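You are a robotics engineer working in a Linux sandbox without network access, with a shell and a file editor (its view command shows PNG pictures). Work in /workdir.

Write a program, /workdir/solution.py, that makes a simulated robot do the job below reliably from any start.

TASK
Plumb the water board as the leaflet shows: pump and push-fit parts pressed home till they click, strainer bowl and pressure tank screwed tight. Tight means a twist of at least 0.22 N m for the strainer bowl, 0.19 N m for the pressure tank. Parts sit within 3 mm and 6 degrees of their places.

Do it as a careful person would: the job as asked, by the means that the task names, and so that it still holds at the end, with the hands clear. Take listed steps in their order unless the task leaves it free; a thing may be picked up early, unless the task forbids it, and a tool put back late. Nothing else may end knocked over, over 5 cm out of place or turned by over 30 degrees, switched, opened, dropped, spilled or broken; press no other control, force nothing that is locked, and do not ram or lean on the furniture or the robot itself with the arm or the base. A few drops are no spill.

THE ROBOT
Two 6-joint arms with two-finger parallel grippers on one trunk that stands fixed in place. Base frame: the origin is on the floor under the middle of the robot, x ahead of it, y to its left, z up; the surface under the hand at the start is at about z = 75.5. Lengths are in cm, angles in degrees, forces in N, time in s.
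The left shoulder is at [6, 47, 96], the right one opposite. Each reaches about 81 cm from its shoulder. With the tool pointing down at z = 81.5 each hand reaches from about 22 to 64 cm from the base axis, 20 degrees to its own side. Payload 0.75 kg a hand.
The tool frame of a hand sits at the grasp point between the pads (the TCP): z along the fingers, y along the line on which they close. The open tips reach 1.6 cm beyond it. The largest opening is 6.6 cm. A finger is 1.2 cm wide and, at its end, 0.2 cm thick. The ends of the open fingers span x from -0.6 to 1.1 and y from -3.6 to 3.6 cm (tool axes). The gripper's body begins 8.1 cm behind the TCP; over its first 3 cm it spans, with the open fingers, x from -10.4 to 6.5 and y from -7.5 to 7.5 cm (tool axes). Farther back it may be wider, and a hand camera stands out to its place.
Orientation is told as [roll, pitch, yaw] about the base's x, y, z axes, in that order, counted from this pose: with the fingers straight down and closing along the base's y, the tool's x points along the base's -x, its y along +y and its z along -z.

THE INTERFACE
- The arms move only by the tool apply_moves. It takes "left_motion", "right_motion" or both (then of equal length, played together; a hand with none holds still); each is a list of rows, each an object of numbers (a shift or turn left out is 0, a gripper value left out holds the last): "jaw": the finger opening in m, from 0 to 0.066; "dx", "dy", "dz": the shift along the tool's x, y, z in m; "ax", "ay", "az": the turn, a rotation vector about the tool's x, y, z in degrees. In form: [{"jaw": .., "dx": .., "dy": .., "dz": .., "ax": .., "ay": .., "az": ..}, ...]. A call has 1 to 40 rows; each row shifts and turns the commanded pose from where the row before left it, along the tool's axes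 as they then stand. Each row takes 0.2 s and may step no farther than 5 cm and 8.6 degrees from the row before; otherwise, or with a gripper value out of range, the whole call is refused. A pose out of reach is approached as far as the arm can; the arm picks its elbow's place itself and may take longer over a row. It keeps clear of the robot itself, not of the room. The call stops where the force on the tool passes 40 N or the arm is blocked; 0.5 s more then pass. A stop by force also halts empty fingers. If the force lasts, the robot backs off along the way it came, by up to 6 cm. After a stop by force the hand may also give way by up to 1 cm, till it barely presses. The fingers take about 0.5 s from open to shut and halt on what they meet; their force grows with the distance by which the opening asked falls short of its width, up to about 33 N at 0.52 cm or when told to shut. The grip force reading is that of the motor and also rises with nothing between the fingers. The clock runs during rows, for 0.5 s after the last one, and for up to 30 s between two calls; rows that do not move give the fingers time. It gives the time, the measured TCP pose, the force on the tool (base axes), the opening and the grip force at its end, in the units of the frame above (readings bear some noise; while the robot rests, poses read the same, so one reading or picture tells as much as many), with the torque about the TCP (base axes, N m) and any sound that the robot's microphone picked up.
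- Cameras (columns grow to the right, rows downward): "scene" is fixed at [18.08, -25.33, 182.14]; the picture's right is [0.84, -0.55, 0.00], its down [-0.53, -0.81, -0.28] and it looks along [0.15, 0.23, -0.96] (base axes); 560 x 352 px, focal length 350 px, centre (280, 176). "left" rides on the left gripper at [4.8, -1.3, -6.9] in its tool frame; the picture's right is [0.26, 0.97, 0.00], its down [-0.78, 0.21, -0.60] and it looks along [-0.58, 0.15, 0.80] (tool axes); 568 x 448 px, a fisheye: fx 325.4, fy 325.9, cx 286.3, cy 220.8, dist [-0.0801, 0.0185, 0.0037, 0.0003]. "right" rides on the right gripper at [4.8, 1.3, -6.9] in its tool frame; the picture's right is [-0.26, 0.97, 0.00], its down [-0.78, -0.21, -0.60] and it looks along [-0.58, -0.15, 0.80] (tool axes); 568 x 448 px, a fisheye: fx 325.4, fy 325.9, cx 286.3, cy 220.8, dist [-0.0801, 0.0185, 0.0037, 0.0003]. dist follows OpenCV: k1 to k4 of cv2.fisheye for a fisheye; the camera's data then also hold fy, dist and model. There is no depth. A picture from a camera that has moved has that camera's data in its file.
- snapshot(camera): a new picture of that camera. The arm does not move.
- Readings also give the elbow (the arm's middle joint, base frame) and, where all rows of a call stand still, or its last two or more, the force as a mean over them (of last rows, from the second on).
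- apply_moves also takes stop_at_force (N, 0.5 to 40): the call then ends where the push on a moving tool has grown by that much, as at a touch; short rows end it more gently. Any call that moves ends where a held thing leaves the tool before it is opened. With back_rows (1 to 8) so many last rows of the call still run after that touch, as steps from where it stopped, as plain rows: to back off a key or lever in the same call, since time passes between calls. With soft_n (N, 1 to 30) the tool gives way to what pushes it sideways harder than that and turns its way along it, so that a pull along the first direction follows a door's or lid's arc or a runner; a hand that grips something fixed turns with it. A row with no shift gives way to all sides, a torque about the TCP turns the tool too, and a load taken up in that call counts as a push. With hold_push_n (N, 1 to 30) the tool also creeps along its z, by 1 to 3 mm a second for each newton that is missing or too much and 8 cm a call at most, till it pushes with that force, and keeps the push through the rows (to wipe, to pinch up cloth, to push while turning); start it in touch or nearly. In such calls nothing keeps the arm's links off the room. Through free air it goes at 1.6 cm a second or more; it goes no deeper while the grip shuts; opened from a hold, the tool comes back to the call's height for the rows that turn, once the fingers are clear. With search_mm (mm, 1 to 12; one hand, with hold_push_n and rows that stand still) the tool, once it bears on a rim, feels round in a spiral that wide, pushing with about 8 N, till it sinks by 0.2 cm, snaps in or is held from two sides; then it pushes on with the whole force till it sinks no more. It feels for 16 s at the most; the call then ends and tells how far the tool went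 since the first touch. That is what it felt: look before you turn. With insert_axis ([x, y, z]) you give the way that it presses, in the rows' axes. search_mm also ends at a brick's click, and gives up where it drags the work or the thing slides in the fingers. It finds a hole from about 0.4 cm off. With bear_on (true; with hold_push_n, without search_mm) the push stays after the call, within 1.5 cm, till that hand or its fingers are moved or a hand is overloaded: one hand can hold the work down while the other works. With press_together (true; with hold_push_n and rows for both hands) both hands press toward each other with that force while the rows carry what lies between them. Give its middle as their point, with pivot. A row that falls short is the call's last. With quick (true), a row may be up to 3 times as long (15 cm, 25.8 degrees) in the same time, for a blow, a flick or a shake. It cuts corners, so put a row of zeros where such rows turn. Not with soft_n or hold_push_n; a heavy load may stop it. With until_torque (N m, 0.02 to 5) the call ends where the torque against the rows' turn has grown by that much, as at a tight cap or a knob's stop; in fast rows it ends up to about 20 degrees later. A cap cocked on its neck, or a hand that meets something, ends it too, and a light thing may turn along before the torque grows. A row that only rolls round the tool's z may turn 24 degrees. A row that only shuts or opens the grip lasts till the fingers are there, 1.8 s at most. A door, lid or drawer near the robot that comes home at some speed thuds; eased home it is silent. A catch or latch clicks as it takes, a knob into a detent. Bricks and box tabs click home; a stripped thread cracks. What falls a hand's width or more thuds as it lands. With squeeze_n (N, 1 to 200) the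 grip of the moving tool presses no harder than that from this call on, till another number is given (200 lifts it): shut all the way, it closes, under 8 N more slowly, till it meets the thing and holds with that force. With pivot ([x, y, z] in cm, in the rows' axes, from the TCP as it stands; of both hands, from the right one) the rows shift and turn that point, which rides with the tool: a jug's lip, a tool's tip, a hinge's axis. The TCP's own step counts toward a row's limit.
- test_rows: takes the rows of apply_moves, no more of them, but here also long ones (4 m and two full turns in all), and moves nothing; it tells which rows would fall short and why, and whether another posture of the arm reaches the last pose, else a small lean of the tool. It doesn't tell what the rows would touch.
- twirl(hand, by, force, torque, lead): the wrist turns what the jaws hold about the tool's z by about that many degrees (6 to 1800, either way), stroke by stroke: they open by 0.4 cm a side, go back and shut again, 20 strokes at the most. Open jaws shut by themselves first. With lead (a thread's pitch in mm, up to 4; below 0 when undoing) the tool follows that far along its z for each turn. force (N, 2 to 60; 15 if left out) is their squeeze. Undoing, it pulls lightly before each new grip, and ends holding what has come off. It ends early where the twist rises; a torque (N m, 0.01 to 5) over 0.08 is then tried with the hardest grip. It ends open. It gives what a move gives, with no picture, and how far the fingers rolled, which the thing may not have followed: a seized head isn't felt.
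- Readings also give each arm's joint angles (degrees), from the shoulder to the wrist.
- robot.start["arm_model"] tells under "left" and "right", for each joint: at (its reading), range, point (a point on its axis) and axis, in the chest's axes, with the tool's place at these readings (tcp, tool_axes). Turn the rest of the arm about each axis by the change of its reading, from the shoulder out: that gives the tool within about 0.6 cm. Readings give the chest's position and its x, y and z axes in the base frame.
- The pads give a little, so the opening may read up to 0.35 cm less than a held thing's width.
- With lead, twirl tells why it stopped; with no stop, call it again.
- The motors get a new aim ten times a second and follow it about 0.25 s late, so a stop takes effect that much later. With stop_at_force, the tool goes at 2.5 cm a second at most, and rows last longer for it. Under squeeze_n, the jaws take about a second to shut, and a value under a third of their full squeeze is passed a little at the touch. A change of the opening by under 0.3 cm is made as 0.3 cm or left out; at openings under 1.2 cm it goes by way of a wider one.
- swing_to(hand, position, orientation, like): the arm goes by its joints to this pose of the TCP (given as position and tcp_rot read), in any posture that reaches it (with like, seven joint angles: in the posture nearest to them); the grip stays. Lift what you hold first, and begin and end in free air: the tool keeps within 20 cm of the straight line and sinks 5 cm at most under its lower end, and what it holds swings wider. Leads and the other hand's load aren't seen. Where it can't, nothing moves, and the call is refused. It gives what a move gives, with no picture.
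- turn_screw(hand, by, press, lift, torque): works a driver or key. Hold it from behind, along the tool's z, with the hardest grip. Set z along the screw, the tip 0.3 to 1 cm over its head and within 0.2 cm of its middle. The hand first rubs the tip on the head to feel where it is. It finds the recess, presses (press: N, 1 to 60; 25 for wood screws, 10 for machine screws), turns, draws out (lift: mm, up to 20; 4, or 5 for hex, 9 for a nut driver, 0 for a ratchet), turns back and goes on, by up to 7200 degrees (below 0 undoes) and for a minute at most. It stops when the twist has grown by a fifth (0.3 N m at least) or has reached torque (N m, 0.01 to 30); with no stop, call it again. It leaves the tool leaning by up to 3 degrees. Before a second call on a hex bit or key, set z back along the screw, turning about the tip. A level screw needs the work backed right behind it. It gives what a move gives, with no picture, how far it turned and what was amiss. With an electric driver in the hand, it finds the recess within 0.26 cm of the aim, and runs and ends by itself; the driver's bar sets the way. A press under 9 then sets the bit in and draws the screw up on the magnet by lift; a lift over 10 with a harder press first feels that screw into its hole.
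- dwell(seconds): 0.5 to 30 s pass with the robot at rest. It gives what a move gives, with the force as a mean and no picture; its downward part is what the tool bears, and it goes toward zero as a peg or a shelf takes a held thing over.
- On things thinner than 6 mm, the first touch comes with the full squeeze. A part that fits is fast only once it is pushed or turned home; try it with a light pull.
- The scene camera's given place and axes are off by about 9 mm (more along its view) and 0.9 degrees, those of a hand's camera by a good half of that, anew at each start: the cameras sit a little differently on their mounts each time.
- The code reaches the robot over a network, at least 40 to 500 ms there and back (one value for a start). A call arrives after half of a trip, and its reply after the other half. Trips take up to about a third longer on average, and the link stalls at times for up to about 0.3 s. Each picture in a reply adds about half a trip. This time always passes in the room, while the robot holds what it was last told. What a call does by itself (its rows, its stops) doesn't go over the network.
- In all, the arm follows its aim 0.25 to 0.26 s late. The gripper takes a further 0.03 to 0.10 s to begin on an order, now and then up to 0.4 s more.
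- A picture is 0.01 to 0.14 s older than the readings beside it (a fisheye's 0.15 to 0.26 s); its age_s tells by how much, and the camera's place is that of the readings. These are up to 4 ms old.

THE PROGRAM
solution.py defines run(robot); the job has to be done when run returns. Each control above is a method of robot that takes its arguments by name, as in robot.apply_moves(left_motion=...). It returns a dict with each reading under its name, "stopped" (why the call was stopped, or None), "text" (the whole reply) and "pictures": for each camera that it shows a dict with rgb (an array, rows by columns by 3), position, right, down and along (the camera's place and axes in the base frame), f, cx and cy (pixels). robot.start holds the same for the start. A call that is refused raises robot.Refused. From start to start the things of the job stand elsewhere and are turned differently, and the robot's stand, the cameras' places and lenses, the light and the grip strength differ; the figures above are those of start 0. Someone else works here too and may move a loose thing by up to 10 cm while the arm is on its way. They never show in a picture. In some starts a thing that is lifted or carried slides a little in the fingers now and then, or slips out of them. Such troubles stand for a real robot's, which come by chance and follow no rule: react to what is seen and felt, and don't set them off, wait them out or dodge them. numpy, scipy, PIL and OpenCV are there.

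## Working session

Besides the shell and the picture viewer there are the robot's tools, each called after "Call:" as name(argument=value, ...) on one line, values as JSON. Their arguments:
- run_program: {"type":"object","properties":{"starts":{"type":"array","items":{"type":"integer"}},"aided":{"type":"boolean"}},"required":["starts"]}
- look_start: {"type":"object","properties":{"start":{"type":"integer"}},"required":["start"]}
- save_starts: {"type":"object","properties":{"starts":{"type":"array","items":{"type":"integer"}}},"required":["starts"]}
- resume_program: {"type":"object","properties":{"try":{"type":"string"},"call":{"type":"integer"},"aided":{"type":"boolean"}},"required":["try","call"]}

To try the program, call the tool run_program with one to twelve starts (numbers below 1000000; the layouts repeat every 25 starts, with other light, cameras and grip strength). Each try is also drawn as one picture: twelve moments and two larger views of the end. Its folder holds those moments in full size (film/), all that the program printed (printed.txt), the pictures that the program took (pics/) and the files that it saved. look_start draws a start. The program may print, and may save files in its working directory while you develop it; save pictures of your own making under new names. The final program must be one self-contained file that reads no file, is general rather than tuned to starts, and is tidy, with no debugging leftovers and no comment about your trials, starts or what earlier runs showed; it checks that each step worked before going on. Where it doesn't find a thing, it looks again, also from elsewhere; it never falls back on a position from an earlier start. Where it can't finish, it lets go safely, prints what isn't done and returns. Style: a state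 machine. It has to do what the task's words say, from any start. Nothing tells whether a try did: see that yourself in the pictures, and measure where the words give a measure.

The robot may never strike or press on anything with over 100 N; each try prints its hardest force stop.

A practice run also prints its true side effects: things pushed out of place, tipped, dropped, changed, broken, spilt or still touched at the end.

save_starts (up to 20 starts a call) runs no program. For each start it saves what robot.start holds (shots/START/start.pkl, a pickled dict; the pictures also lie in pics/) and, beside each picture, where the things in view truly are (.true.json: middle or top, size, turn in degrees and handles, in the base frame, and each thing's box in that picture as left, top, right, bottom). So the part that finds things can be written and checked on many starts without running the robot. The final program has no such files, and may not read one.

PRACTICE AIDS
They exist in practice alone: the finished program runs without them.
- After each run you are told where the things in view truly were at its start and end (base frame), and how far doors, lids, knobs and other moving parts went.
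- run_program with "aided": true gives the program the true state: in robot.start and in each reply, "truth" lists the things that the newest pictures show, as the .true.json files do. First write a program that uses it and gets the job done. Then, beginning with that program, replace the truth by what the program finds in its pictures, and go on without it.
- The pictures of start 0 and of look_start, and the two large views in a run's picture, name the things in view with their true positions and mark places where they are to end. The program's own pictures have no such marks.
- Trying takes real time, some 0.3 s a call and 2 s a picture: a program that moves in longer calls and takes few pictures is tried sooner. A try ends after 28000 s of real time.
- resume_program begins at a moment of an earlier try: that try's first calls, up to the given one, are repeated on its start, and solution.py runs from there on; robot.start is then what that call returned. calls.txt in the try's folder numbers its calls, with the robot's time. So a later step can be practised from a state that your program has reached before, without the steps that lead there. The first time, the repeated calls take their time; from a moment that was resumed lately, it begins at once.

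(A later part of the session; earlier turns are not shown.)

```bash
cd /workdir; cat src/40_fit.py src/50_arm.py
```

```text
# ---------------------------------------------------------------- pictures and model fitting

TONE_AXES = np.array([[1 / 3, 1 / 3, 1 / 3], [1.0, -1.0, 0.0], [-0.7, -0.7, 1.4]]).T


def tone(rgb):
    """Log brightness and two log colour ratios; differences of these don't depend on the light."""
    return np.log(np.asarray(rgb, np.float32) + 14) @ TONE_AXES.astype(np.float32)


class View:
    """A picture with its lens and the pose of its camera."""

    def __init__(self, picture):
        self.rgb = np.ascontiguousarray(picture['rgb'][..., :3])
        self.pose = frame(picture['along'], picture['down'], picture['position'])
        self.focal = np.array([picture['f'], picture.get('fy', picture['f'])], float)
        self.centre = np.array([picture['cx'], picture['cy']], float)
        self.dist = np.array(picture['dist']) if picture.get('model') == 'fisheye' else None
        self.size = np.array(self.rgb.shape[1::-1])
        self.hand, self.blurred = [], {}

    @property
    def position(self):
        return self.pose[:3, 3]

    def _bend(self, theta):
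        if self.dist is None:
            return np.tan(np.minimum(theta, 1.5))
        return theta * np.polyval(np.r_[self.dist[::-1], 1], np.minimum(theta, 1.4) ** 2)

    def project(self, points):
        local = (points - self.position) @ self.pose[:3, :3]
        radius = np.hypot(local[..., 0], local[..., 1]) + 1e-9
        scale = self._bend(np.arctan2(radius, local[..., 2])) / radius
        return local[..., :2] * scale[..., None] * self.focal + self.centre

    def rays(self, pixels):
        flat = (pixels - self.centre) / self.focal
        radius = norm(flat) + 1e-9
        angles = np.linspace(0, 1.4, 400)
        theta = np.interp(radius, self._bend(angles), angles)
        local = np.concatenate([flat * (np.sin(theta) / radius)[..., None], np.cos(theta)[..., None]], -1)
        return local @ self.pose[:3, :3].T

    def shows(self, pixels, margin=4):
        inside = ((pixels > margin) & (pixels < self.size - 1 - margin)).all(-1)
        return inside & (norm(pixels - self.centre) < 0.97 * self.focal[0] - margin)

    def sample(self, pixels, image=None):
        grid = pixels.reshape(-1, pixels.shape[-2], 2).astype(np.float32)
        image = self.rgb.astype(np.float32) if image is None else image
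        values = cv2.remap(image, grid, None, cv2.INTER_LINEAR, borderMode=cv2.BORDER_REPLICATE)
        return values.reshape(pixels.shape[:-1] + image.shape[2:])

    def tones(self, blur):
        if blur not in self.blurred:
            self.blurred = {blur: cv2.GaussianBlur(tone(self.rgb), (0, 0), blur * 0.6)}
        return self.blurred[blur]

    def on_level(self, pixels, z):
        """Where the rays through these pixels meet the height z."""
        rays = self.rays(pixels)
        return self.position + rays * ((z - self.position[2]) / np.minimum(rays[..., 2], -1e-3))[..., None]


class Outline:
    """The edges of a body that should show in a view, with the colours on their two sides."""

    def __init__(self, view, body, others, hidden_by_hand=True):
        self.view, self.body = view, body
        scene = [body] + [b for b in [*others, *view.hand * hidden_by_hand] if b is not body and b.pose is not None]
        local, tangents, steps, trust = body.shape.edges(carry(inverse(body.pose), view.position))
        points = carry(body.pose, local)
        pixels = view.project(points)
        along = (view.project(points + 0.01 * tangents @ body.pose[:3, :3].T) - pixels) * 100
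        normals = unit(along)[:, ::-1] * (1, -1)
        weights = trust * np.minimum(norm(along) * steps / 5, 1)
        keep = np.flatnonzero(view.shows(pixels) & (weights > 0.02))
        probes = pixels[keep] + np.array([0, -1.0, 1.0])[:, None, None] * normals[keep]
        rays = view.rays(probes)
        rays[0] = unit(points[keep] - view.position)
        depth, colour, backing, index = cast(scene, view.position, rays.reshape(-1, 3))
        tones = tone(colour.reshape(3, -1, 3)[1:])
        own = index.reshape(3, -1)[1:] == 0
        good = ((depth[:len(keep)] > norm(points[keep] - view.position) - 0.03) & own.any(0)
                & (norm(tones[0] - tones[1]) > 0.12) & (backing.reshape(3, -1)[1:] >= 0).all(0))
        keep = keep[good]
        self.local, self.normals, self.weights = local[keep], normals[keep], weights[keep]
        self.tones, self.own = tones[:, good], own[:, good]

    def __len__(self):
        return len(self.local)

    def thin(self, count):
        """Keeps about so many samples, of equal weight."""
        total = np.cumsum(self.weights)
        keep = np.searchsorted(total, (np.arange(count) + 0.5) / count * total[-1])
        keep, self.weights = np.unique(keep, return_counts=True)
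        self.local, self.normals = self.local[keep], self.normals[keep]
        self.tones, self.own = self.tones[:, keep], self.own[:, keep]

    def points(self):
        return carry(self.body.pose, self.local)

    def likeness(self, before, after):
        """How well the tones on the two sides of an edge agree with the model, from 0 to 1."""
        expected = self.tones[0] - self.tones[1]
        size = norm(expected)
        seen = before - after
        strength = dot(seen, expected / size[:, None])
        score = np.clip(strength / np.clip(0.4 * size, 0.1, 0.45), 0, 1) * (strength / (norm(seen) + 1e-6)) ** 2
        for side, tones, own in zip((before, after), self.tones, self.own):
            spread = np.where(own, 0.35, 0.7) + 0.3 * norm(tones[:, 1:])
            score = score * np.exp(-0.5 * (norm(side[..., 1:] - tones[:, 1:]) / spread) ** 2)
        return score

    def search(self, reach):
        """Finds the candidate edges on a line across each sample."""
        self.pixels = self.view.project(self.points())
        steps = np.arange(-reach - 3, reach + 4.0)
        line = self.pixels + steps[:, None, None] * self.normals
        sideways = self.normals[:, ::-1] * (1, -1)
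        profile = self.view.sample(np.stack([line - sideways, line, line + sideways])).mean(0)
        tones = tone(profile)
        score = self.likeness((tones[:-6] + 2 * tones[1:-5]) / 3, (2 * tones[5:-1] + tones[6:]) / 3)
        slope = norm(2 * (profile[3:-1] - profile[1:-3]) + 0.5 * (profile[4:] - profile[:-4]))
        left, here, right = slope[:-2], slope[1:-1], slope[2:]
        fine = 0.5 * (left - right) / np.minimum(left - 2 * here + right, -1e-6)
        self.offsets = steps[3:-3, None] + np.clip(fine, -0.5, 0.5)
        self.scores = np.where((here >= left) & (here > right) & self.view.shows(line[3:-3], 2), score, 0)

    def match(self, spread):
        """Residual in pixels, weight and gradient by the point's position, for each sample."""
        points = self.points()
        pixels = self.view.project(points)
        misses = self.offsets - dot(pixels - self.pixels, self.normals)
        merit = self.scores * np.exp(-0.5 * (misses / spread) ** 2)
        best = merit.argmax(0), np.arange(len(self))
        gradient = dot(self.view.project(points + 0.01 * np.eye(3)[:, None]) - pixels, self.normals).T * 100
        share = merit[best] / (merit.sum(0) + 0.15)
        self.found = np.minimum(2 * merit[best], 1)
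        return misses[best], self.weights * share, gradient, points


class Fit:
    """Moves free cameras and bodies till the models' edges lie on the pictures' edges.

    free maps each thing to the information matrix that ties it to the pose it starts from.
    """

    def __init__(self, views, bodies, free, others=(), spreads=(10, 5, 2.5, 1.3), anchors=None):
        self.things = list(free)
        self.anchors = {thing: thing.pose.copy() for thing in free} | (anchors or {})
        self.free = free
        scene = list(bodies) + [b for b in others if b not in bodies]
        for spread in spreads:
            self.outlines = [Outline(view, body, scene) for view in views for body in bodies
                             if view in free or body in free]
            self.outlines = [o for o in self.outlines if len(o)]
            for outline in self.outlines:
                outline.search(int(2 * spread) + 2)
            for factor in (1, 0.85, 0.7, 0.7):
                self._step(max(spread * factor, 1.2))

    def _step(self, spread):
        size = 6 * len(self.things)
        self.seen, pull = np.zeros((size, size)), np.zeros(size)
        for outline in self.outlines:
            misses, weights, gradient, points = outline.match(spread)
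            jacobian = np.zeros((len(outline), size))
            for thing, sign in ((outline.body, 1), (outline.view, -1)):
                if thing in self.free:
                    at = 6 * self.things.index(thing)
                    jacobian[:, at:at + 3] = sign * np.radians(np.cross(points - thing.position, gradient))
                    jacobian[:, at + 3:at + 6] = sign * gradient
            weighted = jacobian.T * weights / (0.8 * spread) ** 2
            self.seen += weighted @ jacobian
            pull += weighted @ misses
        self.information = self.seen.copy()
        for i, thing in enumerate(self.things):
            block = slice(6 * i, 6 * i + 6)
            self.information[block, block] += self.free[thing]
            pull[block] += self.free[thing] @ offset(thing.pose, self.anchors[thing])
        for thing, step in zip(self.things, np.linalg.solve(self.information, pull).reshape(-1, 6)):
            thing.pose = nudged(thing.pose, step)

    def support(self, body=None, view=None):
        """Share of the expected edges that were found, and the number found."""
        chosen = [o for o in self.outlines if body in (None, o.body) and view in (None, o.view)]
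        found = sum(o.weights @ o.found for o in chosen)
        return found / (sum(o.weights.sum() for o in chosen) + 1e-6), found

    def covariance(self, thing):
        at = 6 * self.things.index(thing)
        return np.linalg.inv(self.information)[at:at + 6, at:at + 6]


def edge_scores(outline, pixels, blur):
    """Mean likeness of the outline at each of a stack of pixel positions."""
    image = outline.view.tones(blur)
    sides = [outline.view.sample(pixels + side * blur * outline.normals, image) for side in (-1, 1)]
    score = outline.likeness(*sides) * outline.view.shows(pixels)
    return score @ outline.weights / outline.weights.sum()
# ---------------------------------------------------------------- the arms

UPPER_ARM, FOREARM, HAND, BEND = np.hypot(30, 6), 30.0, 19.97, np.degrees(np.arctan2(30, 6))
FINGERS_DOWN = np.diag([-1.0, 1.0, -1.0])
WRIST_TO_TOOL = shift(HAND, 0, 0) @ turn(Y, -90) @ pose(FINGERS_DOWN)
JOINT_LIMITS = np.array([(-100, -85, 17, -165, 14, -168), (110, 67, 172, 165, 112, 168)], float)
PLAY = np.array([0.16, 1.0, 0.44, 0.12, 0.25, 0.17])            # degrees that friction holds each joint back
COMPLIANCE = np.array([0.27, 0.3, 0.19, 1.2, 0.6, 2.5])        # degrees that each joint gives per N m
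ERROR_SPREAD = np.array([0.8, 0.4, 0.7, 2.8, 1.8, 2.4, 0.5, 0.3, 0.3, 0.3, 0.3, 0.2, 0.2, 0.08, 0.08, 0.08])
OPEN, FINGERTIP = 6.6, 1.6


def finger_shape(side):
    blade = [(x, side * y, z) for z, xs, ys in ((1.6, (-0.085, 0.955), (0, 0.01)), (-4, (-1.97, 2.05), (0.48, 2.59)))
             for x in xs for y in ys]
    return Shape([Hull(blade, BLACK), box((1.5, 3.6), (0, side * 2.6), (-7, -2.5), BLACK, trust=-1),
                  box((-3.2, 3.6), (side * 0.4, side * 2.6), (-9, -3.8), BLACK, trust=-1)], 0.12)


FINGERS = {side: finger_shape(side) for side in (-1, 1)}


def finger_bodies(tool, width):
    return [Body('finger', shape, tool @ shift(0, side * width / 2, 0)) for side, shape in FINGERS.items()]


PALM = Shape([box((-2.6, 2.6), (-7.5, 7.5), (-12, -8), BLACK, trust=-1), box((2.6, 6.5), (-3, 3), (-12, -6.9), BLACK, trust=-1),
              Rod((0, 0, -9), (0, 0, -23), 3.6, BLACK, trust=-1)])


def finger_balls(width):
    """Balls (x, y, z, radius) that fill both fingers, in the tool frame."""
    balls = []
    for z in (1.5, 1.0, 0.4, -0.3, -1.2, -2.3, -3.6, -5.2, -7.0):
        back = 1.6 - z
        radius = min(0.08 + 0.16 * back, 1.15)
        xs = np.linspace(max(-0.085 - 0.336 * back, -2.7) + radius, 0.955 + 0.21 * back - radius, 3)
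        balls += [(x, side * (width / 2 + 0.07 * back + radius), z, radius) for x in xs for side in (-1, 1)]
    return np.array(balls)


PALM_BALLS = np.array([(0, y, -9.9, 2.4) for y in (-5.7, -2.85, 0, 2.85, 5.7)]
                      + [(4.7, -1, -8, 2.1), (4.7, 1, -8, 2.1), (3.2, 0, -11, 2.3), (-8.2, 0, -12, 3.0),
                         (-4.2, 0, -13, 2.7), (0, 0, -13.5, 3.4), (0, 0, -17, 3.3), (0, 0, -20, 3.8)])


def hand_balls(width):
    return np.vstack([finger_balls(width), PALM_BALLS])


def placed(poses, balls):
    centres = carry(poses, balls[:, :3])
    return np.concatenate([centres, np.broadcast_to(balls[:, 3:], centres.shape[:-1] + (1,))], -1)


class Arm:
    """Kinematics of one arm. Joint angles are as read; poses are true unless they are called nominal."""

    def __init__(self, side, start):
        self.side, self.sign = side, 1 if side == 'right' else -1
        self.shoulder = np.array(start['chest position']) + (6, -47 * self.sign, 0)
        self.error = np.zeros(len(ERROR_SPREAD))
        self.load, self.grip = None, None
        self.read(start)
        self.aim, self.slip = self.joints + self.lag(self.joints, 0), np.zeros(6)
        self.stated_mount = inverse(self.nominal(self.joints)) @ View(start['pictures'][side]).pose
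        self.mount, self.mount_information = self.stated_mount, stiffness(0.35, 0.4)

    def read(self, reply):
        rotation = Rotation.from_euler('xyz', reply[f'{self.side}_tcp_rot'], degrees=True).as_matrix()
        self.joints = self.nominal_joints(pose(rotation @ FINGERS_DOWN, reply[f'{self.side}_position']))
        self.width = reply[f'{self.side}_width']
        self.force = np.array(reply[f'{self.side}_contact_force'])
        self.torque = np.array(reply[f'{self.side}_ft_torque'])
        self.follow()

    def follow(self):
        """Keeps the load with the hand."""
        if self.load:
            self.load.pose = self.tool @ inverse(self.grip)

    def _links(self, joints):
        q = np.moveaxis(np.asarray(joints, float), -1, 0)
        upper = shift(self.shoulder) @ turn(Z, self.sign * q[0]) @ turn(Y, q[1] - BEND)
        elbow = upper @ shift(UPPER_ARM, 0, 0) @ turn(Y, q[2] - 90 + BEND)
        wrist = elbow @ shift(FOREARM, 0, 0) @ turn(X, self.sign * q[3])
        return elbow, wrist, wrist @ turn(Y, q[4]) @ turn(X, self.sign * q[5]) @ WRIST_TO_TOOL

    def nominal(self, joints):
        return self._links(joints)[2]

    def nominal_joints(self, tools):
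        hand = tools @ inverse(WRIST_TO_TOOL)
        wrist = hand[..., :3, 3] - self.shoulder
        reach = norm(wrist)
        rise = np.degrees(np.arcsin(wrist[..., 2] / reach))
        upper, lower = (np.degrees(np.arccos(np.clip((a * a + reach ** 2 - b * b) / (2 * a * reach), -1, 1)))
                        for a, b in ((UPPER_ARM, FOREARM), (FOREARM, UPPER_ARM)))
        m = inverse(turn(Z, heading(wrist)) @ turn(Y, lower - rise)) @ hand
        wrist_angles = np.degrees([self.sign * np.arctan2(m[..., 1, 0], -m[..., 2, 0]),
                                   np.arccos(np.clip(m[..., 0, 0], -1, 1)),
                                   self.sign * np.arctan2(m[..., 0, 1], m[..., 0, 2])])
        return np.stack([self.sign * heading(wrist), BEND - rise - upper, 90 - BEND + upper + lower, *wrist_angles], -1)

    def _ends(self, error):
        """How the arm's foot and its hand sit differently from the drawing."""
        foot = nudged(shift(self.shoulder), np.r_[error[9:11], 0, error[6:9]]) @ shift(-self.shoulder)
        return foot, nudged(np.eye(4), np.r_[error[11:13], 0, error[13:16]])

    def forward(self, joints, error=None):
        error = self.error if error is None else error
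        foot, hand = self._ends(error)
        return foot @ self.nominal(joints + error[:6]) @ hand

    def solve(self, tools):
        foot, hand = self._ends(self.error)
        return self.nominal_joints(inverse(foot) @ tools @ inverse(hand)) - self.error[:6]

    @property
    def tool(self):
        return self.forward(self.joints)

    @staticmethod
    def slack(joints):
        """Degrees left to the nearest joint limit."""
        return np.minimum(joints - JOINT_LIMITS[0], JOINT_LIMITS[1] - joints).min(-1)

    def jacobian(self, joints, point):
        """The turn of the hand (degrees) and the shift of a point on it for a degree at each joint."""
        elbow, wrist, tool = self._links(joints)
        axes = np.array([self.sign * Z, elbow[:3, 1], elbow[:3, 1], self.sign * wrist[:3, 0], wrist[:3, 1],
                         self.sign * tool[:3, 2]])
        origins = np.array([self.shoulder, self.shoulder, elbow[:3, 3]] + 3 * [wrist[:3, 3]])
        return np.c_[axes, np.radians(np.cross(axes, point - origins))].T

    def give(self, joints, force, point, torque=(0, 0, 0)):
        """How far the aim must lie beyond the joints for the hand to exert this force and torque."""
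        return COMPLIANCE * (np.r_[torque, np.degrees(force) / 100] @ self.jacobian(joints, point))

    def lag(self, joints, slip):
        """How far the aim lies beyond the joints at rest. slip is the way that each joint last slid."""
        tool = self.nominal(joints)
        sag = np.array([0, -0.012 * norm(tool[:2, 3] - self.shoulder[:2]), -0.3, 0, -0.08, 0])
        return sag + PLAY * slip + self.give(joints, (self.load.weight if self.load else 0) * Z, tool[:3, 3])

    def balls(self, joints, width):
        """Balls that fill the hand and the arm at each of a stack of postures."""
        elbow, wrist, _ = self._links(joints)
        along = np.array([(x, 0, 0, 3.6) for x in (0, 6, 12, 18, 24)])
        return np.concatenate([placed(self.forward(joints), hand_balls(width)), placed(elbow, along)], -2)

    def rows_to(self, aims, pace=1.0):
        """Rows that take the aim through these postures, none longer than pace times the limit."""
        rows = []
        for aim in aims:
            count = max(1, int(np.ceil(norm(aim - self.aim) / 30 / pace)))
            while True:
                poses = self.nominal(self.aim + np.linspace(0, 1, count + 1)[:, None] * (aim - self.aim))
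                steps = inverse(poses[:-1]) @ poses[1:]
                turns = Rotation.from_matrix(steps[:, :3, :3]).as_rotvec(degrees=True)
                excess = max(norm(steps[:, :3, 3]).max() / 4.9, norm(turns).max() / 8.5) / pace
                if excess <= 1:
                    break
                count = max(count + 1, int(count * excess))
            rows += [dict(zip(('dx', 'dy', 'dz', 'ax', 'ay', 'az'), map(float, (*step[:3, 3] / 100, *rotation))))
                     for step, rotation in zip(steps, turns)]
            self.aim = aim
        return rows
```

```bash
cd /workdir; cat src/55_rig.py src/60_eyes.py
```

```text
# ---------------------------------------------------------------- moving among things

HOME = np.array([10, -25, 115, 0, 70, 0], float)


class Trouble(Exception):
    """A step can't go on as planned."""


def ball_gaps(balls, others):
    """The smallest gap between each set of balls and one other set."""
    gaps = cdist(balls[..., :3].reshape(-1, 3), others[:, :3]) - others[:, 3]
    return (gaps.min(1).reshape(balls.shape[:-1]) - balls[..., 3]).min(-1)


class Rig:
    """Both arms, the things around them, and the moves that keep clear of those."""

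    def __init__(self, robot):
        self.robot = robot
        self.left, self.right = self.arms = [Arm(side, robot.start) for side in ('left', 'right')]
        self.bodies = []
        self.heard = ''

    def other(self, arm):
        return self.right if arm is self.left else self.left

    # -- clearance

    def gaps(self, balls, skip=(), within=3.0):
        """The smallest gap between each set of balls and the table or the things on it."""
        flat = balls.reshape(-1, 4)
        gaps = np.minimum(flat[:, 2] - flat[:, 3] - TABLE, within)
        for body in self.bodies:
            if body.pose is not None and body not in skip:
                near = np.flatnonzero(norm(flat[:, :3] - body.middle) - flat[:, 3] < body.shape.reach + gaps)
                if len(near):
                    gaps[near] = body.distance(flat[near, :3], gaps[near] + flat[near, 3]) - flat[near, 3]
        return gaps.reshape(balls.shape[:-1]).min(-1)

    def clearance(self, arm, postures, width, skip=()):
        """The gap between an arm with its load and everything else, at each of a stack of postures."""
        balls, other = arm.balls(postures, width), self.other(arm)
        if arm.load:
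            marks = np.c_[carry(inverse(arm.grip), arm.load.shape.marks), np.zeros(len(arm.load.shape.marks))]
            balls = np.concatenate([balls, placed(arm.forward(postures), marks)], -2)
        gaps = self.gaps(balls, [arm.load, *skip])
        return gaps if other in skip else np.minimum(gaps, ball_gaps(balls, other.balls(other.joints, other.width)))

    # -- calls

    def play(self, arm, rows, **options):
        """Plays the rows; raises Trouble if the robot stops short."""
        for first in range(0, len(rows), 40):
            reply = self.robot.apply_moves(**{f'{arm.side}_motion': rows[first:first + 40]}, **options)
            self.heard += reply.get('sound') or ''
            for each in self.arms:
                each.read(reply)
            if reply['stopped']:
                arm.aim, arm.slip = arm.joints + arm.lag(arm.joints, 0), np.zeros(6)
                raise Trouble(f"the {arm.side} arm {reply['stopped']}")

    def move(self, arm, postures, pace=1.0, jaw=None):
        """Moves through the postures in free air, leading each joint by what its friction holds back."""
        aims, here, slip = [], arm.joints, arm.slip
        for posture in postures:
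            way = np.where(np.abs(posture - here) > 0.05, np.sign(posture - here), slip)
            if pace < 0.5 and (way != slip).any():
                aims.append(here + arm.lag(here, 0.8 * way))
            aims.append(posture + arm.lag(posture, way))
            before, here, slip = here, posture, way
        rows = arm.rows_to(aims, pace)
        if jaw is not None:
            rows[0]['jaw'] = jaw / 100
        self.play(arm, rows + [{}])
        arm.slip = slip
        arm.aim = np.where(np.abs(here - before) > 1, arm.joints + arm.lag(arm.joints, slip), arm.aim)

    def line(self, arm, goal, pace=0.2, jaw=None):
        """Moves the tool straight to the goal."""
        start, step = arm.tool, offset(arm.tool, goal)
        count = int(np.ceil(max(norm(step[3:]) / 2.5, norm(step[:3]) / 8, 0.1)))
        postures = arm.solve(np.array([nudged(start, step * (k + 1) / count) for k in range(count)]))
        if arm.slack(postures).min() < -4:
            raise Trouble('a straight move is out of reach')
        self.move(arm, postures, pace, jaw)

    def nudge(self, arm, goal, point, axis):
        """One small step that brings a point of the hand to where the goal has it.

        The shoulder and the elbow are slow to reverse, so they keep their way where a slight tilt
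        or a slight miss along the axis allows it.
        """
        at = carry(arm.tool, point)
        miss = np.r_[offset(arm.tool, goal)[:3], carry(goal, point) - at]
        weights = np.zeros((6, 6))
        weights[:3, :3], weights[3:, 3:] = np.eye(3) / 0.6, np.eye(3) / 0.03 - np.outer(axis, axis) * (1 / 0.03 - 1 / 0.12)
        matrix, options = weights @ arm.jacobian(arm.joints, at), []
        for held in ([], [1], [2], [1, 2]):
            step, free = np.zeros(6), [j for j in range(6) if j not in held]
            step[free] = np.linalg.lstsq(np.vstack([matrix[:, free], np.eye(len(free)) / 3]),
                                         np.r_[weights @ miss, np.zeros(len(free))], rcond=None)[0]
            options.append((norm(matrix @ step - weights @ miss) ** 2 + 5 * (step * arm.slip < 0)[1:3].sum(), step))
        step = min(options, key=lambda option: option[0])[1]
        way = np.where(np.abs(step) > 0.02, np.sign(step), arm.slip)
        before, lead = arm.joints, arm.aim + 0.8 * PLAY * (way - arm.slip)
        self.play(arm, arm.rows_to([lead, lead + step], 0.06))
        slid = (arm.joints - before) * way > np.maximum(0.5 * np.abs(step), 0.03)
        arm.slip = np.where(slid, way, arm.slip + 0.8 * (way - arm.slip))

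    def settle(self, arm, goal, point=PAD, axis=Z, within=0.04, tries=5):
        """Nudges the hand till the point is at its goal, above all across the axis."""
        for _ in range(tries):
            miss = carry(goal, point) - carry(arm.tool, point)
            if norm(np.cross(miss, axis)) < within and abs(miss @ axis) < 0.15 and apart(arm.tool, goal)[1] < 1.2:
                return
            self.nudge(arm, goal, point, axis)

    def grip(self, arm, jaw, squeeze=200):
        self.play(arm, [{'jaw': jaw / 100}, {}], squeeze_n=squeeze)

    def bear(self, arm, goal, force, point, pace=0.12):
        """Aims at the goal, and so far beyond it that the point of the hand pushes down with the force."""
        posture = arm.solve(goal)
        push = arm.give(posture, -force * Z, carry(goal, point))
        wanted = posture - arm.joints + push
        arm.slip = np.where(np.abs(wanted) > 0.05, np.sign(wanted), arm.slip)
        self.play(arm, arm.rows_to([posture + arm.lag(posture, arm.slip) + push], pace) + [{}])

    # -- routes

    def travel(self, arm, goal, jaw=None):
        """Goes to the posture by a clear route, after the other arm has made way if need be."""
        width, other = max(arm.width, jaw or 0), self.other(arm)
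        ends = arm.joints + np.linspace(0.2, 1, 9)[:, None] * (goal - arm.joints)
        if not other.load and ball_gaps(arm.balls(ends, width), other.balls(other.joints, other.width)).min() < 2:
            self.park(other)
        self.move(arm, self.route(arm, goal, width), 0.8 if arm.load else 1.0, jaw)

    def route(self, arm, goal, width):
        ends = np.array([arm.joints, goal])
        tips = arm.forward(ends)[:, :3, 3]
        room = self.clearance(arm, ends, width)

        @functools.cache
        def clear(first, last):
            first, last = np.array(first), np.array(last)
            count = int(np.ceil(np.abs(last - first) @ (1.2, 1.2, 0.9, 0.3, 0.4, 0.2) / 2)) + 1
            postures = first + np.linspace(0, 1, count + 1)[:, None] * (last - first)
            away = norm(arm.forward(postures)[:, None, :3, 3] - tips)
            wanted = np.minimum((np.minimum(room, 1.5) - 0.15 + 0.15 * away).min(1), 2.5)
            return (self.clearance(arm, postures, width) >= wanted).all()

        def detours():
            yield []
            lifts = np.array([(0, -1, 0, 0, 0.5, 0), (0, -1.5, 1, 0, 0.3, 0)])
            for first, last in sorted(itertools.product((0, 4, 8, 14, 22, 32), repeat=2), key=sum)[1:]:
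                for lift in lifts:
                    yield [end + size * lift for end, size in zip(ends, (first, last)) if size]
            random = np.random.default_rng(0)
            for _ in range(40):
                near = ends + random.normal(size=(2, 6)) * (6, 4, 6, 5, 5, 5) + random.uniform(0, 15, (2, 1)) * lifts[1]
                yield [near[0], ends.mean(0) + random.normal(size=6) * 15 + 35 * lifts[1], near[1]]

        for detour in detours():
            path = [tuple(ends[0]), *(tuple(np.clip(q, *JOINT_LIMITS)) for q in detour), tuple(goal)]
            if all(clear(first, last) for first, last in zip(path, path[1:])):
                return np.array(path[1:])
        raise Trouble(f'no clear route for the {arm.side} arm')

    def park(self, arm):
        """Draws the arm up and out of the other's way."""
        if np.abs(arm.joints - HOME)[:3].max() > 5:
            self.move(arm, self.route(arm, HOME, arm.width))
# ---------------------------------------------------------------- looking and calibrating

CAMERA = stiffness(0.25, 0.1)            # how well a calibrated arm knows its camera's pose


def best_pose(view, body, others, poses, blur, samples=160):
    """Scores of a stack of poses of the body, judged by the edges that it shows at its own pose."""
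    outline = Outline(view, body, others, hidden_by_hand=False)
    if len(outline) < 8:
        return np.zeros(len(poses))
    outline.thin(samples)
    return np.concatenate([edge_scores(outline, view.project(carry(chunk, outline.local)), blur)
                           for chunk in np.array_split(poses, len(poses) // 500 + 1)])


def grid(*axes):
    return np.array(list(itertools.product(*axes)), float)


def steps(reach, size):
    return np.arange(-round(reach / size), round(reach / size) + 1) * size


class Eyes:
    """Takes pictures, and learns from them where the cameras and the hands truly are."""

    def __init__(self, rig):
        self.rig = rig
        self.board = Body('board', board_shape())
        self.sightings = []

    def view(self, arm, picture=None):
        """A new picture of an arm's camera, placed by the arm's calibration."""
        view = View(picture or self.rig.robot.snapshot(camera=arm.side)['pictures'][arm.side])
        arm.joints = arm.nominal_joints(view.pose @ inverse(arm.stated_mount))
        arm.follow()
        other = self.rig.other(arm)
        view.arm, view.joints, view.width = arm, arm.joints, arm.width
        view.beside = finger_bodies(other.tool, other.width) + [Body('palm', PALM, other.tool)]
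        self.place(view)
        return view

    @staticmethod
    def place(view, camera=None):
        arm = view.arm
        view.pose = arm.forward(view.joints) @ arm.mount if camera is None else camera
        view.hand = finger_bodies(view.pose @ inverse(arm.mount), view.width) + view.beside

    def fit_mount(self, views):
        """Corrects a camera's place on its hand by the outline of the open fingers."""
        arm, fingers = views[0].arm, finger_bodies(np.eye(4), views[0].width)
        for view in views:
            view.pose, view.hand = arm.mount, []
        shifts = grid(steps(1.2, 0.1), steps(1.1, 0.1), steps(1.2, 0.3))
        scores = sum(best_pose(view, finger, fingers, translations(-shifts) @ finger.pose, 3, 60)
                     for finger in fingers for view in views[:2])
        guess = shift(shifts[(scores - 0.04 * dot(shifts, shifts)).argmax()]) @ arm.mount
        information, pull = stiffness(0.35, 0.4), np.zeros(6)
        for view in views:
            view.pose = guess
            fit = Fit([view], fingers, {view: stiffness(0.35, 0.4)}, anchors={view: arm.mount}, spreads=(5, 2.5, 1.5))
            if fit.support()[0] > 0.5:
                information, pull = information + fit.seen / 3, pull + fit.seen / 3 @ offset(arm.mount, view.pose)
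        arm.mount = nudged(arm.mount, np.linalg.solve(information, pull))
        for view in views:
            self.place(view)

    def find_board(self, view):
        """Searches the whole working area for the board."""
        board, found = self.board, []
        board.pose = shift(48, 0, BOARD_TOP)
        places = translations(grid(48 + steps(12, 1), steps(22, 1), [BOARD_TOP]))
        tip = view.arm.forward(view.joints)[:3, 3]
        poses = np.concatenate([turn_about(tip, Z, yaw) @ places for yaw in steps(8, 4)])
        scores = best_pose(view, board, [], poses, 7)
        for _ in range(5):
            board.pose = poses[scores.argmax()]
            scores[norm(poses[:, :3, 3] - board.position) < 2.5] = 0
            fit = Fit([view], [board], {board: stiffness(3, 1.5)}, spreads=(16, 10, 6, 3, 1.5))
            found.append((fit.support()[1] * (fit.support()[0] > 0.55), board.pose))
        count, seen = max(found, key=lambda item: item[0])
        board.pose = shift(*seen[:2, 3], BOARD_TOP) @ turn(Z, heading(seen[:3, 0]))
        if count < 100:
            board.pose = None
            return False
        self.place(view, board.pose @ inverse(seen) @ view.pose)
        return self.sight(view, 0)

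    def sight(self, view, doubt):
        """Notes where the camera is by the board, to calibrate the arm by. It may be off by doubt degrees."""
        if len(Outline(view, self.board, [])) < 150:
            return False
        if doubt:
            tip = view.arm.forward(view.joints)[:3, 3]
            turns = grid(steps(doubt, 1.2), steps(doubt, 1.2), steps(1.3 * doubt, 2))
            poses = np.tile(np.eye(4), (len(turns), 1, 1))
            poses[:, :3, :3] = Rotation.from_rotvec(turns, degrees=True).as_matrix()
            poses = shift(tip) @ poses @ shift(-tip)
            scores = best_pose(view, self.board, [], poses @ self.board.pose, 5) - 2e-4 * dot(turns, turns)
            self.place(view, inverse(poses[scores.argmax()]) @ view.pose)
        fit = Fit([view], [self.board], {view: stiffness(2, 1)}, self.rig.bodies,
                  spreads=(12, 7, 4, 2, 1.3) if doubt else (5, 2.5, 1.3))
        share, count = fit.support()
        if share < 0.55 or count < 50:
            return False
        self.note(view, fit.seen)
        return True

    def note(self, view, information):
        floor = np.linalg.inv(stiffness(0.1, 0.04))
        information = np.linalg.solve(np.eye(6) + information @ floor, information)
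        self.sightings.append((view.arm, view.joints, inverse(self.board.pose) @ view.pose,
                               (information + information.T) / 2))

    def calibrate(self, move_board):
        """Finds the errors of both arms, and the board's place, that best explain all sightings."""
        arms, size = self.rig.arms, len(ERROR_SPREAD)
        spread = np.r_[ERROR_SPREAD, ERROR_SPREAD, np.full(3, 10 if move_board else 1e-4)]
        owners, joints, cameras, informations = (np.array(column) for column in zip(*self.sightings))

        def board_at(x):
            return nudged(self.board.pose, np.r_[0, 0, x[-1], x[-3:-1], 0])

        def misses(x):
            expected = np.zeros(cameras.shape)
            for arm, error in zip(arms, x[:2 * size].reshape(2, size)):
                expected[owners == arm] = arm.forward(joints[owners == arm], error) @ arm.mount
            return offset(expected, board_at(x) @ cameras)

        x = np.r_[arms[0].error, arms[1].error, 0, 0, 0]
        for _ in range(4 if move_board else 1):
            here = misses(x)
            jacobian = np.stack([(misses(x + 1e-3 * e) - here) / 1e-3 for e in np.eye(len(x))], -1)
            weights = informations / np.sqrt(1 + np.einsum('ni,nij,nj->n', here, informations, here) / 12)[:, None, None]
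            matrix = np.einsum('nia,nij,njb->ab', jacobian, weights, jacobian, optimize=True) + np.diag(spread ** -2)
            x = x - np.linalg.solve(matrix, np.einsum('nia,nij,nj->a', jacobian, weights, here) + x / spread ** 2)
        arms[0].error, arms[1].error = x[:2 * size].reshape(2, size)
        self.board.pose = board_at(x)
        return misses(np.r_[x[:-3], 0, 0, 0])

    def orient(self, views):
        """Finds the board and calibrates both arms by a first round of views."""
        for arm in self.rig.arms:
            self.fit_mount([view for view in views if view.arm is arm][:5])
        central = sorted(views, key=lambda view: norm(view.on_level(view.centre, BOARD_TOP) - (50, 0, BOARD_TOP)))
        if not any(self.find_board(view) for view in central[:8]):
            raise Trouble('the board was not found')
        for final in (False, True):
            for view in central:
                known = sum(sighting[0] is view.arm for sighting in self.sightings)
                self.place(view)
                if self.sight(view, 0 if final else 6 if known < 3 else 2.4) and not final:
                    self.calibrate(True)
            if not final:
                self.sightings = []
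        if min(sum(sighting[0] is arm for sighting in self.sightings) for arm in self.rig.arms) < 3:
            raise Trouble('a camera saw too little of the board')
        self.calibrate(True)
        for view in views:
            self.place(view)

    def anchor(self, view):
        """Places a close view by the board; tells whether enough of the board showed."""
        start = view.pose
        fit = Fit([view], [self.board], {view: stiffness(0.6, 0.3)}, self.rig.bodies, spreads=(12, 6, 3, 1.5))
        share, count = fit.support()
        trace('anchor', fit=fit, step=offset(start, view.pose))
        if share < 0.5 or count < 25:
            self.place(view)
            return False
        self.place(view, view.pose)
        self.note(view, fit.seen)
        return True

    def spot(self, part, views, options, doubt):
        """Fits the part from the best of these optional poses on; tells the share of its edges that were found."""
        start, others = part.pose, [body for body in self.rig.bodies if body is not part]
        misses = norm(carry(options, part.shape.marks) - carry(start, part.shape.marks)).mean(1)
        scores = sum(best_pose(view, part, [*others, *view.hand], options, 4, 100) for view in views) / len(views)
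        part.pose = options[(scores - 0.03 * misses).argmax()]
        fit = Fit(views, [part], {part: doubt}, others, spreads=(8, 4, 2.5, 1.5), anchors={part: start})
        share, count = fit.support()
        trace('spot', fit=fit, step=offset(start, part.pose))
        return share * count / (count + 5)

    def spot_standing(self, part, view, reach):
        """Corrects the pose of a part that is at rest within reach of where it is believed to be."""
        middle = part.middle
        yaws = steps(12 * reach, 6) if part.folds or abs(part.pose[2, 2]) < 0.95 else [0]
        options = np.concatenate([translations(grid(steps(reach, reach / 8), steps(reach, reach / 8), [0]))
                                  @ turn_about(middle, Z, yaw) @ part.pose for yaw in yaws])
        return self.spot(part, [view], options, tied(part, shift(middle), (1.5, 1.5, 10), (reach, reach, 0.2)))

    def spot_held(self, arm, views, hand, reach):
        """Corrects the grip by which the arm holds its load. hand is where the tool truly is."""
        part, pads = arm.load, hand @ shift(PAD)
        part.pose = hand @ inverse(arm.grip)
        slides = translations(grid(steps(reach, reach / 5), [0], steps(reach, reach / 5)))
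        options = np.concatenate([pads @ slides @ turn(Y, swing) @ inverse(pads) @ part.pose for swing in steps(20 * reach, 4)])
        share = self.spot(part, views, options, tied(part, pads, (2, 3 + 8 * reach, 2), (0.4 * reach, 0.1, 0.4 * reach)))
        if share > part.faint:
            arm.grip = inverse(part.pose) @ hand
        arm.follow()
        return share
```

```bash
cd /workdir; cat src/62_find.py src/65_plan.py
```

```text
# ---------------------------------------------------------------- finding things

CELL, CORNER, CELLS = 0.6, np.array([18.0, -78.0, TABLE + 0.2]), (120, 260, 16)


def resting_poses(part):
    """The ways in which a part can rest on a level surface, with its middle over the origin."""
    points, tilts = part.shape.edges(part.shape.middle + 1000 * Y)[0] - part.shape.middle, np.arange(-2, 183, 2)
    poses = []
    for spin in np.arange(0, 360 / part.folds, 90) if part.folds else [0]:
        turns = turn(Y, tilts) @ turn(Z, spin)
        heights = -carry(turns, points)[..., 2].min(1)
        for k in range(1, len(tilts) - 1):
            stable = heights[k] <= heights[max(k - 5, 0):k + 6].min()
            if stable and (spin == 0 or 0 < tilts[k] < 180) and not (part.two_ended and tilts[k] > 170):
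                poses.append((heights[k], shift(0, 0, heights[k]) @ turns[k] @ shift(-part.shape.middle)))
    lowest = min(height for height, _ in poses)
    return [rest for k, (height, rest) in enumerate(poses) if k == 0 or height < 1.5 * lowest]


def swatches(body, count=40):
    """Points spread just under a body's upper surface, and their colours."""
    spots = np.c_[grid(*2 * [np.linspace(-1, 1, 41) * body.shape.reach]), np.zeros(41 * 41)]
    found = []
    for way in [Z] + [unit(Z + side) for side in (X, Y, -X, -Y)]:
        eye = body.middle + 100 * way
        rays = unit(carry(frame(way, X + Y, body.middle), spots) - eye)
        depth, colour, _, index = cast([body], eye, rays)
        found.append(np.c_[eye + rays[index == 0] * (depth[index == 0, None] + 0.3), colour[index == 0]])
    found = np.vstack(found)
    return np.hsplit(found[np.random.default_rng(0).choice(len(found), count)], 2)


def alike(tones, wanted, paler=1.0, richer=1.0):
    """How much each tone is like the wanted one, or a paler or richer shade of it, from 0 to 1."""
    hues, hue = tones[..., 1:], wanted[..., 1:]
    miss = hues - hue * np.clip(dot(hues, hue) / (dot(hue, hue) + 1e-6), paler, richer)[..., None]
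    spread = 0.14 + 0.15 * norm(hue - tone(WOOD)[1:])
    return np.exp(-0.5 * (dot(miss, miss) / spread ** 2 + ((tones[..., 0] - wanted[..., 0]) / 0.45) ** 2))


class Survey:
    """A set of views, searched for things that aren't among the known bodies."""

    def __init__(self, views, known):
        self.views, self.known, self.volumes = views, known, {}

    def evidence(self):
        """For each view: its tones, how unexplained they are, the cells that it sees and their pixels."""
        centres, evidence = CORNER + CELL * np.indices(CELLS).reshape(3, -1).T, []
        for view in self.views:
            columns, rows = view.size // 3
            pixels = grid(np.arange(rows), np.arange(columns))[:, ::-1] * 3 + 1
            rays = view.rays(pixels)
            depth, colour, trust, index = cast([*self.known, *view.hand], view.position, rays)
            tones = tone(cv2.resize(view.rgb[:3 * rows, :3 * columns], (columns, rows), interpolation=cv2.INTER_AREA))
            tones, level = tones.reshape(-1, 3), (view.on_level(pixels, TABLE) - CORNER) / CELL
            wood = (index < 0) & ((level > 0) & (level < CELLS))[:, :2].all(1) & (norm(tones - tone(WOOD)) < 0.7)
            if wood.sum() > 100:
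                tones = tones - np.median(tones[wood], 0) + tone(WOOD)
            at = view.project(centres)
            cells = np.flatnonzero(view.shows(at))
            at = (at[cells] // 3).astype(np.int32) @ np.array([1, columns], np.int32)
            free = norm(centres[cells] - view.position) < depth[at] + 0.5
            evidence.append((tones, 1 - alike(tones, tone(colour)), cells[free].astype(np.int32), at[free]))
        return evidence

    def volume(self, colour):
        """For each cell, how well the views agree that something new of this colour stands out there."""
        if colour not in self.volumes:
            total, count = np.zeros(np.prod(CELLS), np.float32), np.full(np.prod(CELLS), 0.5, np.float32)
            for tones, new, cells, at in self.evidence:
                total[cells] += (alike(tones, tone(colour), 0.7, 1.5) * new)[at]
                count[cells] += 1
            agreed = (total / count).reshape(CELLS)
            self.volumes[colour] = (agreed - cv2.blur(agreed, (25, 25))).ravel()
        return self.volumes[colour]

    def guesses(self, part, count):
        """The poses at rest at which the part's colours agree best with the views."""
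        places = np.indices(CELLS[:2]).reshape(2, -1).T
        places = places[(np.abs(CORNER[:2] + CELL * places - self.known[0].position[:2] - (7, 0)) < (27, 60)).all(1)]
        spots = np.c_[CORNER[:2] + CELL * places, np.full(len(places), TABLE + 0.5)]
        levels = np.full(len(places), TABLE)
        for body in self.known:
            if body.name in ('board', 'rack', 'holder'):
                levels[body.distance(spots, 1.0) < 0] = body.position[2]
        strides = np.array([CELLS[1] * CELLS[2], CELLS[2], 1])
        starts = places @ strides[:2] + np.round((levels - TABLE) / CELL).astype(int)
        chosen = []
        for rest in resting_poses(part):
            points, colours = swatches(Body('guess', part.shape, rest))
            low = points[:, 2] < 7
            volumes = [self.volume(tuple(colour)) for colour in colours[low]]
            weights = np.minimum(norm(tone(colours[low]) - tone(WOOD)), 1) ** 2
            found, yaws = [], np.arange(0, 360, 15) if part.folds or abs(rest[2, 2]) < 0.99 else [0]
            for yaw in yaws:
                jumps = np.maximum(np.round((carry(turn(Z, yaw), points[low]) - 0.2 * Z) / CELL), (-99, -99, 0)).astype(int)
                scores = np.average([volume.take(starts + jump, mode='clip')
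                                     for volume, jump in zip(volumes, jumps @ strides)], 0, weights)
                for _ in range(3 if len(yaws) > 1 else 20):
                    best = scores.argmax()
                    found.append((scores[best], shift(*spots[best, :2], levels[best]) @ turn(Z, yaw) @ rest))
                    scores[norm(spots - spots[best]) < 2] = -1
            chosen += [item for item in sorted(found, key=lambda item: -item[0])[:24] if self.is_free(part, item[1])]
        best = max([score for score, _ in chosen], default=0)
        judged = [self.glance(part, guess, score / best) for score, guess in chosen if score > 0.25 * best]
        chosen = []
        for _, guess in sorted(judged, key=lambda item: -item[0]):
            if len(chosen) < count and all(unlikeness(part, guess, other) > 0.3 * part.shape.reach for other in chosen):
                chosen.append(guess)
        return chosen

    def is_free(self, part, guess):
        marks = carry(guess, part.shape.marks)
        return all(np.mean(body.distance(marks, 0.0) < -0.4) < 0.1 for body in self.known)

    def glance(self, part, guess, colours):
        """A quick rating of a guess by its edges, and the guess shifted to where they agree best."""
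        part.pose = guess
        poses = translations(grid(steps(0.6, 0.2), steps(0.6, 0.2), [0])) @ guess
        scores = sum((best_pose(view, part, [], poses, 2.5, 50) for view in self.showing(part)[:3]), np.zeros(len(poses)))
        return scores.max() / 3 + 0.2 * colours, poses[scores.argmax()]

    def showing(self, body):
        """The views that show the body past the fingers, the nearest first."""
        marks, shown = carry(body.pose, body.shape.marks[:12]), []
        for view in sorted(self.views, key=lambda view: norm(view.position - body.middle)):
            inside = view.shows(view.project(marks))
            if len(shown) < 8 and inside.mean() > 0.3:
                clear = cast(view.hand, view.position, unit(marks - view.position))[0] > norm(marks - view.position)
                shown += [view] * bool((inside & clear).mean() > 0.4)
        return shown

    def nearest(self, body, count):
        """The views that show most of the body's edges."""
        return sorted(self.showing(body), key=lambda view: -Outline(view, body, self.known).weights.sum())[:count]

    def check(self, body, guess, doubt):
        """Fits the body from the guess on; tells the share of its edges that were found."""
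        body.pose = guess
        views = [copy.copy(view) for view in self.nearest(body, 4)]
        fit = Fit(views, [body], {body: doubt} | dict.fromkeys(views, CAMERA), self.known, spreads=(8, 4, 2.5, 1.5))
        share, count = fit.support()
        return share * count / (count + 5), body.pose

    def find_stand(self, stand, around):
        """Searches the neighbourhood of a pose for one of the big things that stay on the table."""
        stand.pose = around
        poses = np.concatenate([translations(grid(steps(12, 0.8), steps(12, 0.8), [0])) @ around @ turn(Z, yaw)
                                for yaw in steps(20, 4)])
        scores, found = sum(best_pose(view, stand, self.known, poses, 6, 100) for view in self.nearest(stand, 3)), []
        for _ in range(3):
            guess = poses[np.argmax(scores)]
            scores = scores * (norm(poses[:, :3, 3] - guess[:3, 3]) > 2)
            found.append(self.check(stand, guess, stiffness((0.05, 0.05, 4), (1, 1, 0.05))))
        share, stand.pose = max(found, key=lambda item: item[0])
        return share

    def find_part(self, part):
        """Tries the part wherever its colours show; tells the share of its edges at the best place."""
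        found = [(0, None)]
        found += [self.check(part, guess, stiffness((5, 5, 12), (0.8, 0.8, 0.3))) for guess in self.guesses(part, 4)]
        self.log = found[1:]
        share, part.pose = max(found, key=lambda item: item[0])
        return share


def unlikeness(part, a, b):
    """How far the part's ends lie apart between two poses, apart from turns that don't show."""
    ends = part.shape.middle + part.shape.reach * np.array([Z, -Z, X * (part.folds == 1), Y * (part.folds == 1)])
    gap = norm(carry(a, ends) - carry(b, ends)).max()
    return max(gap, part.shape.reach * norm(np.cross(a[:3, 1], b[:3, 1]))) if part.folds == 2 else gap


def homes(part, rack, holder):
    """The poses in which the two stands keep a part."""
    colour = part.name.split()[0]
    places = {'ring': (rack, -4.5, 0.5, 0.8, 0), 'bowl': (rack, -11.5, 4, 0, 0), 'tank': (holder, 4, -4, -1, 0),
              'long link': (holder, -6, 0, -1.7, 0), 'short link': (holder, 3.25, 4.5, -1.7, 90),
              f'{colour} riser': (rack, 3.5, {'blue': -5.2, 'red': 5.2}.get(colour, 0), -1.8, 0),
              f'{colour} valve': (rack, 11.5, {'red': -5.2, 'green': 5.2}.get(colour, 0), 0, 0)}
    if part.name not in places:
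        return []
    stand, x, y, z, yaw = places[part.name]
    return [stand.pose @ shift(x, y, z) @ turn(Z, yaw)]
# ---------------------------------------------------------------- choosing grips and viewpoints

APPROACH, HOVER = 6.5, 3.0               # free way before a grip, and over a seat's mouth
SIGHT = unit((-0.3, 0, 0.95))            # a line of sight that the fingers leave free, in the tool frame
LOOKS = np.array([turn(Z, h) @ turn(Y, -tilt) @ pose(FINGERS_DOWN) @ turn(Z, roll)
                  for tilt in (0, 15, 30, 45, 58) for h in (range(-90, 91, 18) if tilt else [0])
                  for roll in (0, 45, -45, 90, -90, 180)])
MEETING = np.array([36.0, 0.0, 100.0])
TUMBLES = np.array([pose(r, MEETING) for r in Rotation.random(600, random_state=0).as_matrix()])


def awkwardness(joints):
    """A cost for postures near a joint's limit or with a twisted wrist; infinite out of reach."""
    slack = Arm.slack(joints)
    cost = 10 / np.maximum(slack, 1) + np.abs(joints[..., 3]) / 90 + np.abs(joints[..., 5]) / 200
    return np.where(slack > 1.5, cost, np.inf)


def tightness(gaps):
    """A cost for passing close by something; infinite for touching it."""
    return np.where(gaps > 0.03, 1.5 / (np.maximum(gaps, 0) + 0.25), np.inf)


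def strokes(costs):
    """How many spins in a row can be reached when turning clockwise from each spin."""
    reachable, counts = np.isfinite(costs), np.zeros(costs.shape)
    going = reachable.copy()
    for k in range(1, len(SPINS)):
        going &= np.roll(reachable, k, -1)
        counts += going
    return counts


class Planner:
    """Finds ways to hold and to see things that are in reach and keep clear."""

    def __init__(self, rig, board):
        self.rig, self.board = rig, board

    def efforts(self, arm, tools, widths, moves, skip):
        """The cost of working at each tool pose, with the hand also passing through the moves from it."""
        joints = arm.solve(tools)
        costs, gaps = awkwardness(joints), np.full(len(tools), 3.0)
        stages = [joints] + [arm.solve(moved) for moved in moves]
        for stage in stages[1:]:
            costs[(arm.slack(stage) < -1) | (np.abs(stage - joints).max(-1) > 50)] = np.inf
        for stage in stages:
            for width in np.unique(widths):
                chosen = np.flatnonzero(np.isfinite(costs) & (widths == width) & (gaps > 0))
                if len(chosen):
                    gaps[chosen] = np.minimum(gaps[chosen], self.rig.gaps(arm.balls(stage[chosen], width), skip))
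        return costs + tightness(gaps)

    def pick_costs(self, arm, part):
        grips = part.grips
        costs, valid = grips.costs.copy(), np.isfinite(grips.costs)
        tools = part.pose @ grips.poses[valid]
        moves = [tools @ shift(0, 0, -APPROACH / 2), tools @ shift(0, 0, -APPROACH), shift(0, 0, HOVER + 1) @ tools]
        costs[valid] += self.efforts(arm, tools, grips.openings[valid], moves, [part]) + angle(tools[:, :3, 2], -Z) / 60
        return costs

    def fixing_costs(self, arm, part, grips, widths):
        """The cost of fixing the part with each grip, at each of the spins that its seat allows."""
        spins = np.arange(part.folds) * 360 / part.folds if part.folds else SPINS
        seats = self.board.pose @ part.seat @ turn(Z, spins)
        tools = (seats @ grips[:, None]).reshape(-1, 4, 4)
        moves = [tools @ shift(0, 0, -APPROACH / 2), shift(0, 0, part.depth + HOVER) @ tools]
        widths = np.minimum(np.repeat(widths, len(seats)) + 0.8, OPEN)
        costs = self.efforts(arm, tools, widths, moves, [part]).reshape(len(grips), len(seats))
        if part.joint == 'screw':
            counts = strokes(costs)
            costs = np.where(counts >= 3, costs + 30 / (counts + 1), np.inf)
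        return costs + (angle(grips[:, :3, 2], -Z)[:, None] / 35) ** 2, seats

    def seat_costs(self, arm, part):
        """The cost of fixing the part, for all its grips."""
        grips, stride = part.grips, 1 if part.folds else len(SPINS)
        costs = grips.costs[::stride] + grips.loose[::stride]
        valid = np.isfinite(costs)
        costs[valid] += self.fixing_costs(arm, part, grips.poses[::stride][valid], grips.widths[::stride][valid])[0].min(1)
        return np.repeat(costs, stride)

    def seat_for(self, arm):
        """The best way for the load to sit as it is held now, or None."""
        part = arm.load
        costs, seats = self.fixing_costs(arm, part, arm.grip[None], [arm.width])
        return seats[costs.argmin()] if np.isfinite(costs.min()) and np.isfinite(part.grips.nearest(arm.grip)) else None

    def pick_for(self, part):
        """The arm and the grip to pick the part up with, minding what has to follow."""
        picks = {arm: self.pick_costs(arm, part) for arm in self.rig.arms}
        seats = {arm: self.seat_costs(arm, part) for arm in self.rig.arms}
        options = []
        for arm, costs in picks.items():
            options.append(((costs + seats[arm]).min(), arm, (costs + seats[arm]).argmin()))
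        for relay in (False, True):
            if min(option[0] for option in options) > 20 + 15 * relay:
                for arm, costs in picks.items():
                    for index in cheapest(costs, 10):
                        passing = self.passing(arm, part, part.grips.poses[index], part.grips.widths[index], seats, relay)
                        options.append((costs[index] + passing[0], arm, index))
        cost, arm, index = min(options, key=lambda option: option[0])
        if not np.isfinite(cost):
            raise Trouble(f'no grip on the {part.name} is in reach')
        return arm, index

    def passing(self, giver, part, grip, width, seats, relay):
        """Cost, taker's grip and the part's pose of the best handover. A relay is handed back afterwards."""
        taker, grips = self.rig.other(giver), part.grips
        costs = seats[taker] + 8
        if relay:
            costs = np.full(len(costs), np.inf)
            for index in cheapest(seats[giver], 3):
                costs = np.minimum(costs, grips.costs + grips.beside(grips.poses[index], grips.widths[index])
                                   + seats[giver][index] + 16)
        costs = costs + grips.beside(grip, width, np.isfinite(costs))
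        giving, options = awkwardness(giver.solve(TUMBLES @ grip)), [(np.inf, None, None)]
        places, giving = TUMBLES[np.isfinite(giving)], giving[np.isfinite(giving)]
        for index in cheapest(costs, 25):
            tools = places @ grips.poses[index]
            taking = awkwardness(taker.solve(tools)) + awkwardness(taker.solve(tools @ shift(0, 0, -APPROACH)))
            options.append((costs[index] + (giving + taking).min(), index, places[(giving + taking).argmin()]))
        return min(options, key=lambda option: option[0])

    def viewpoint(self, arm, target, distances, merit, skip=()):
        """A posture whose camera has a free view of the target. merit gives a cost for lines of sight."""
        other = self.rig.other(arm)
        looks = turn(Z, heading(target - arm.shoulder)) @ LOOKS
        tools = np.concatenate([shift(target) @ looks @ shift(-arm.mount[:3, 3] - d * SIGHT) for d in distances])
        joints = arm.solve(tools)
        sights = target - carry(tools, arm.mount[:3, 3])
        costs = awkwardness(joints) + np.abs(joints - arm.joints).max(1) / 150 + merit(sights)
        for chosen in np.array_split(cheapest(costs, 240), 6):
            if len(chosen):
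                lines = target - unit(sights[chosen])[:, None] * np.linspace(3, norm(sights[chosen]) - 3, 10).T[..., None]
                lines = np.concatenate([lines, np.zeros(lines.shape[:2] + (1,))], -1)
                free = np.minimum(self.rig.gaps(lines, skip), ball_gaps(lines, other.balls(other.joints, other.width)))
                room = self.rig.clearance(arm, joints[chosen], OPEN)
                total = costs[chosen] + tightness(free) + tightness(room - 2.2) / 2
                if np.isfinite(total.min()):
                    return joints[chosen[total.argmin()]]
        raise Trouble(f'no free view for the {arm.side} camera')


def cheapest(costs, count):
    """Indices of the lowest finite costs."""
    order = np.argsort(costs)[:count]
    return order[np.isfinite(costs[order])]
```

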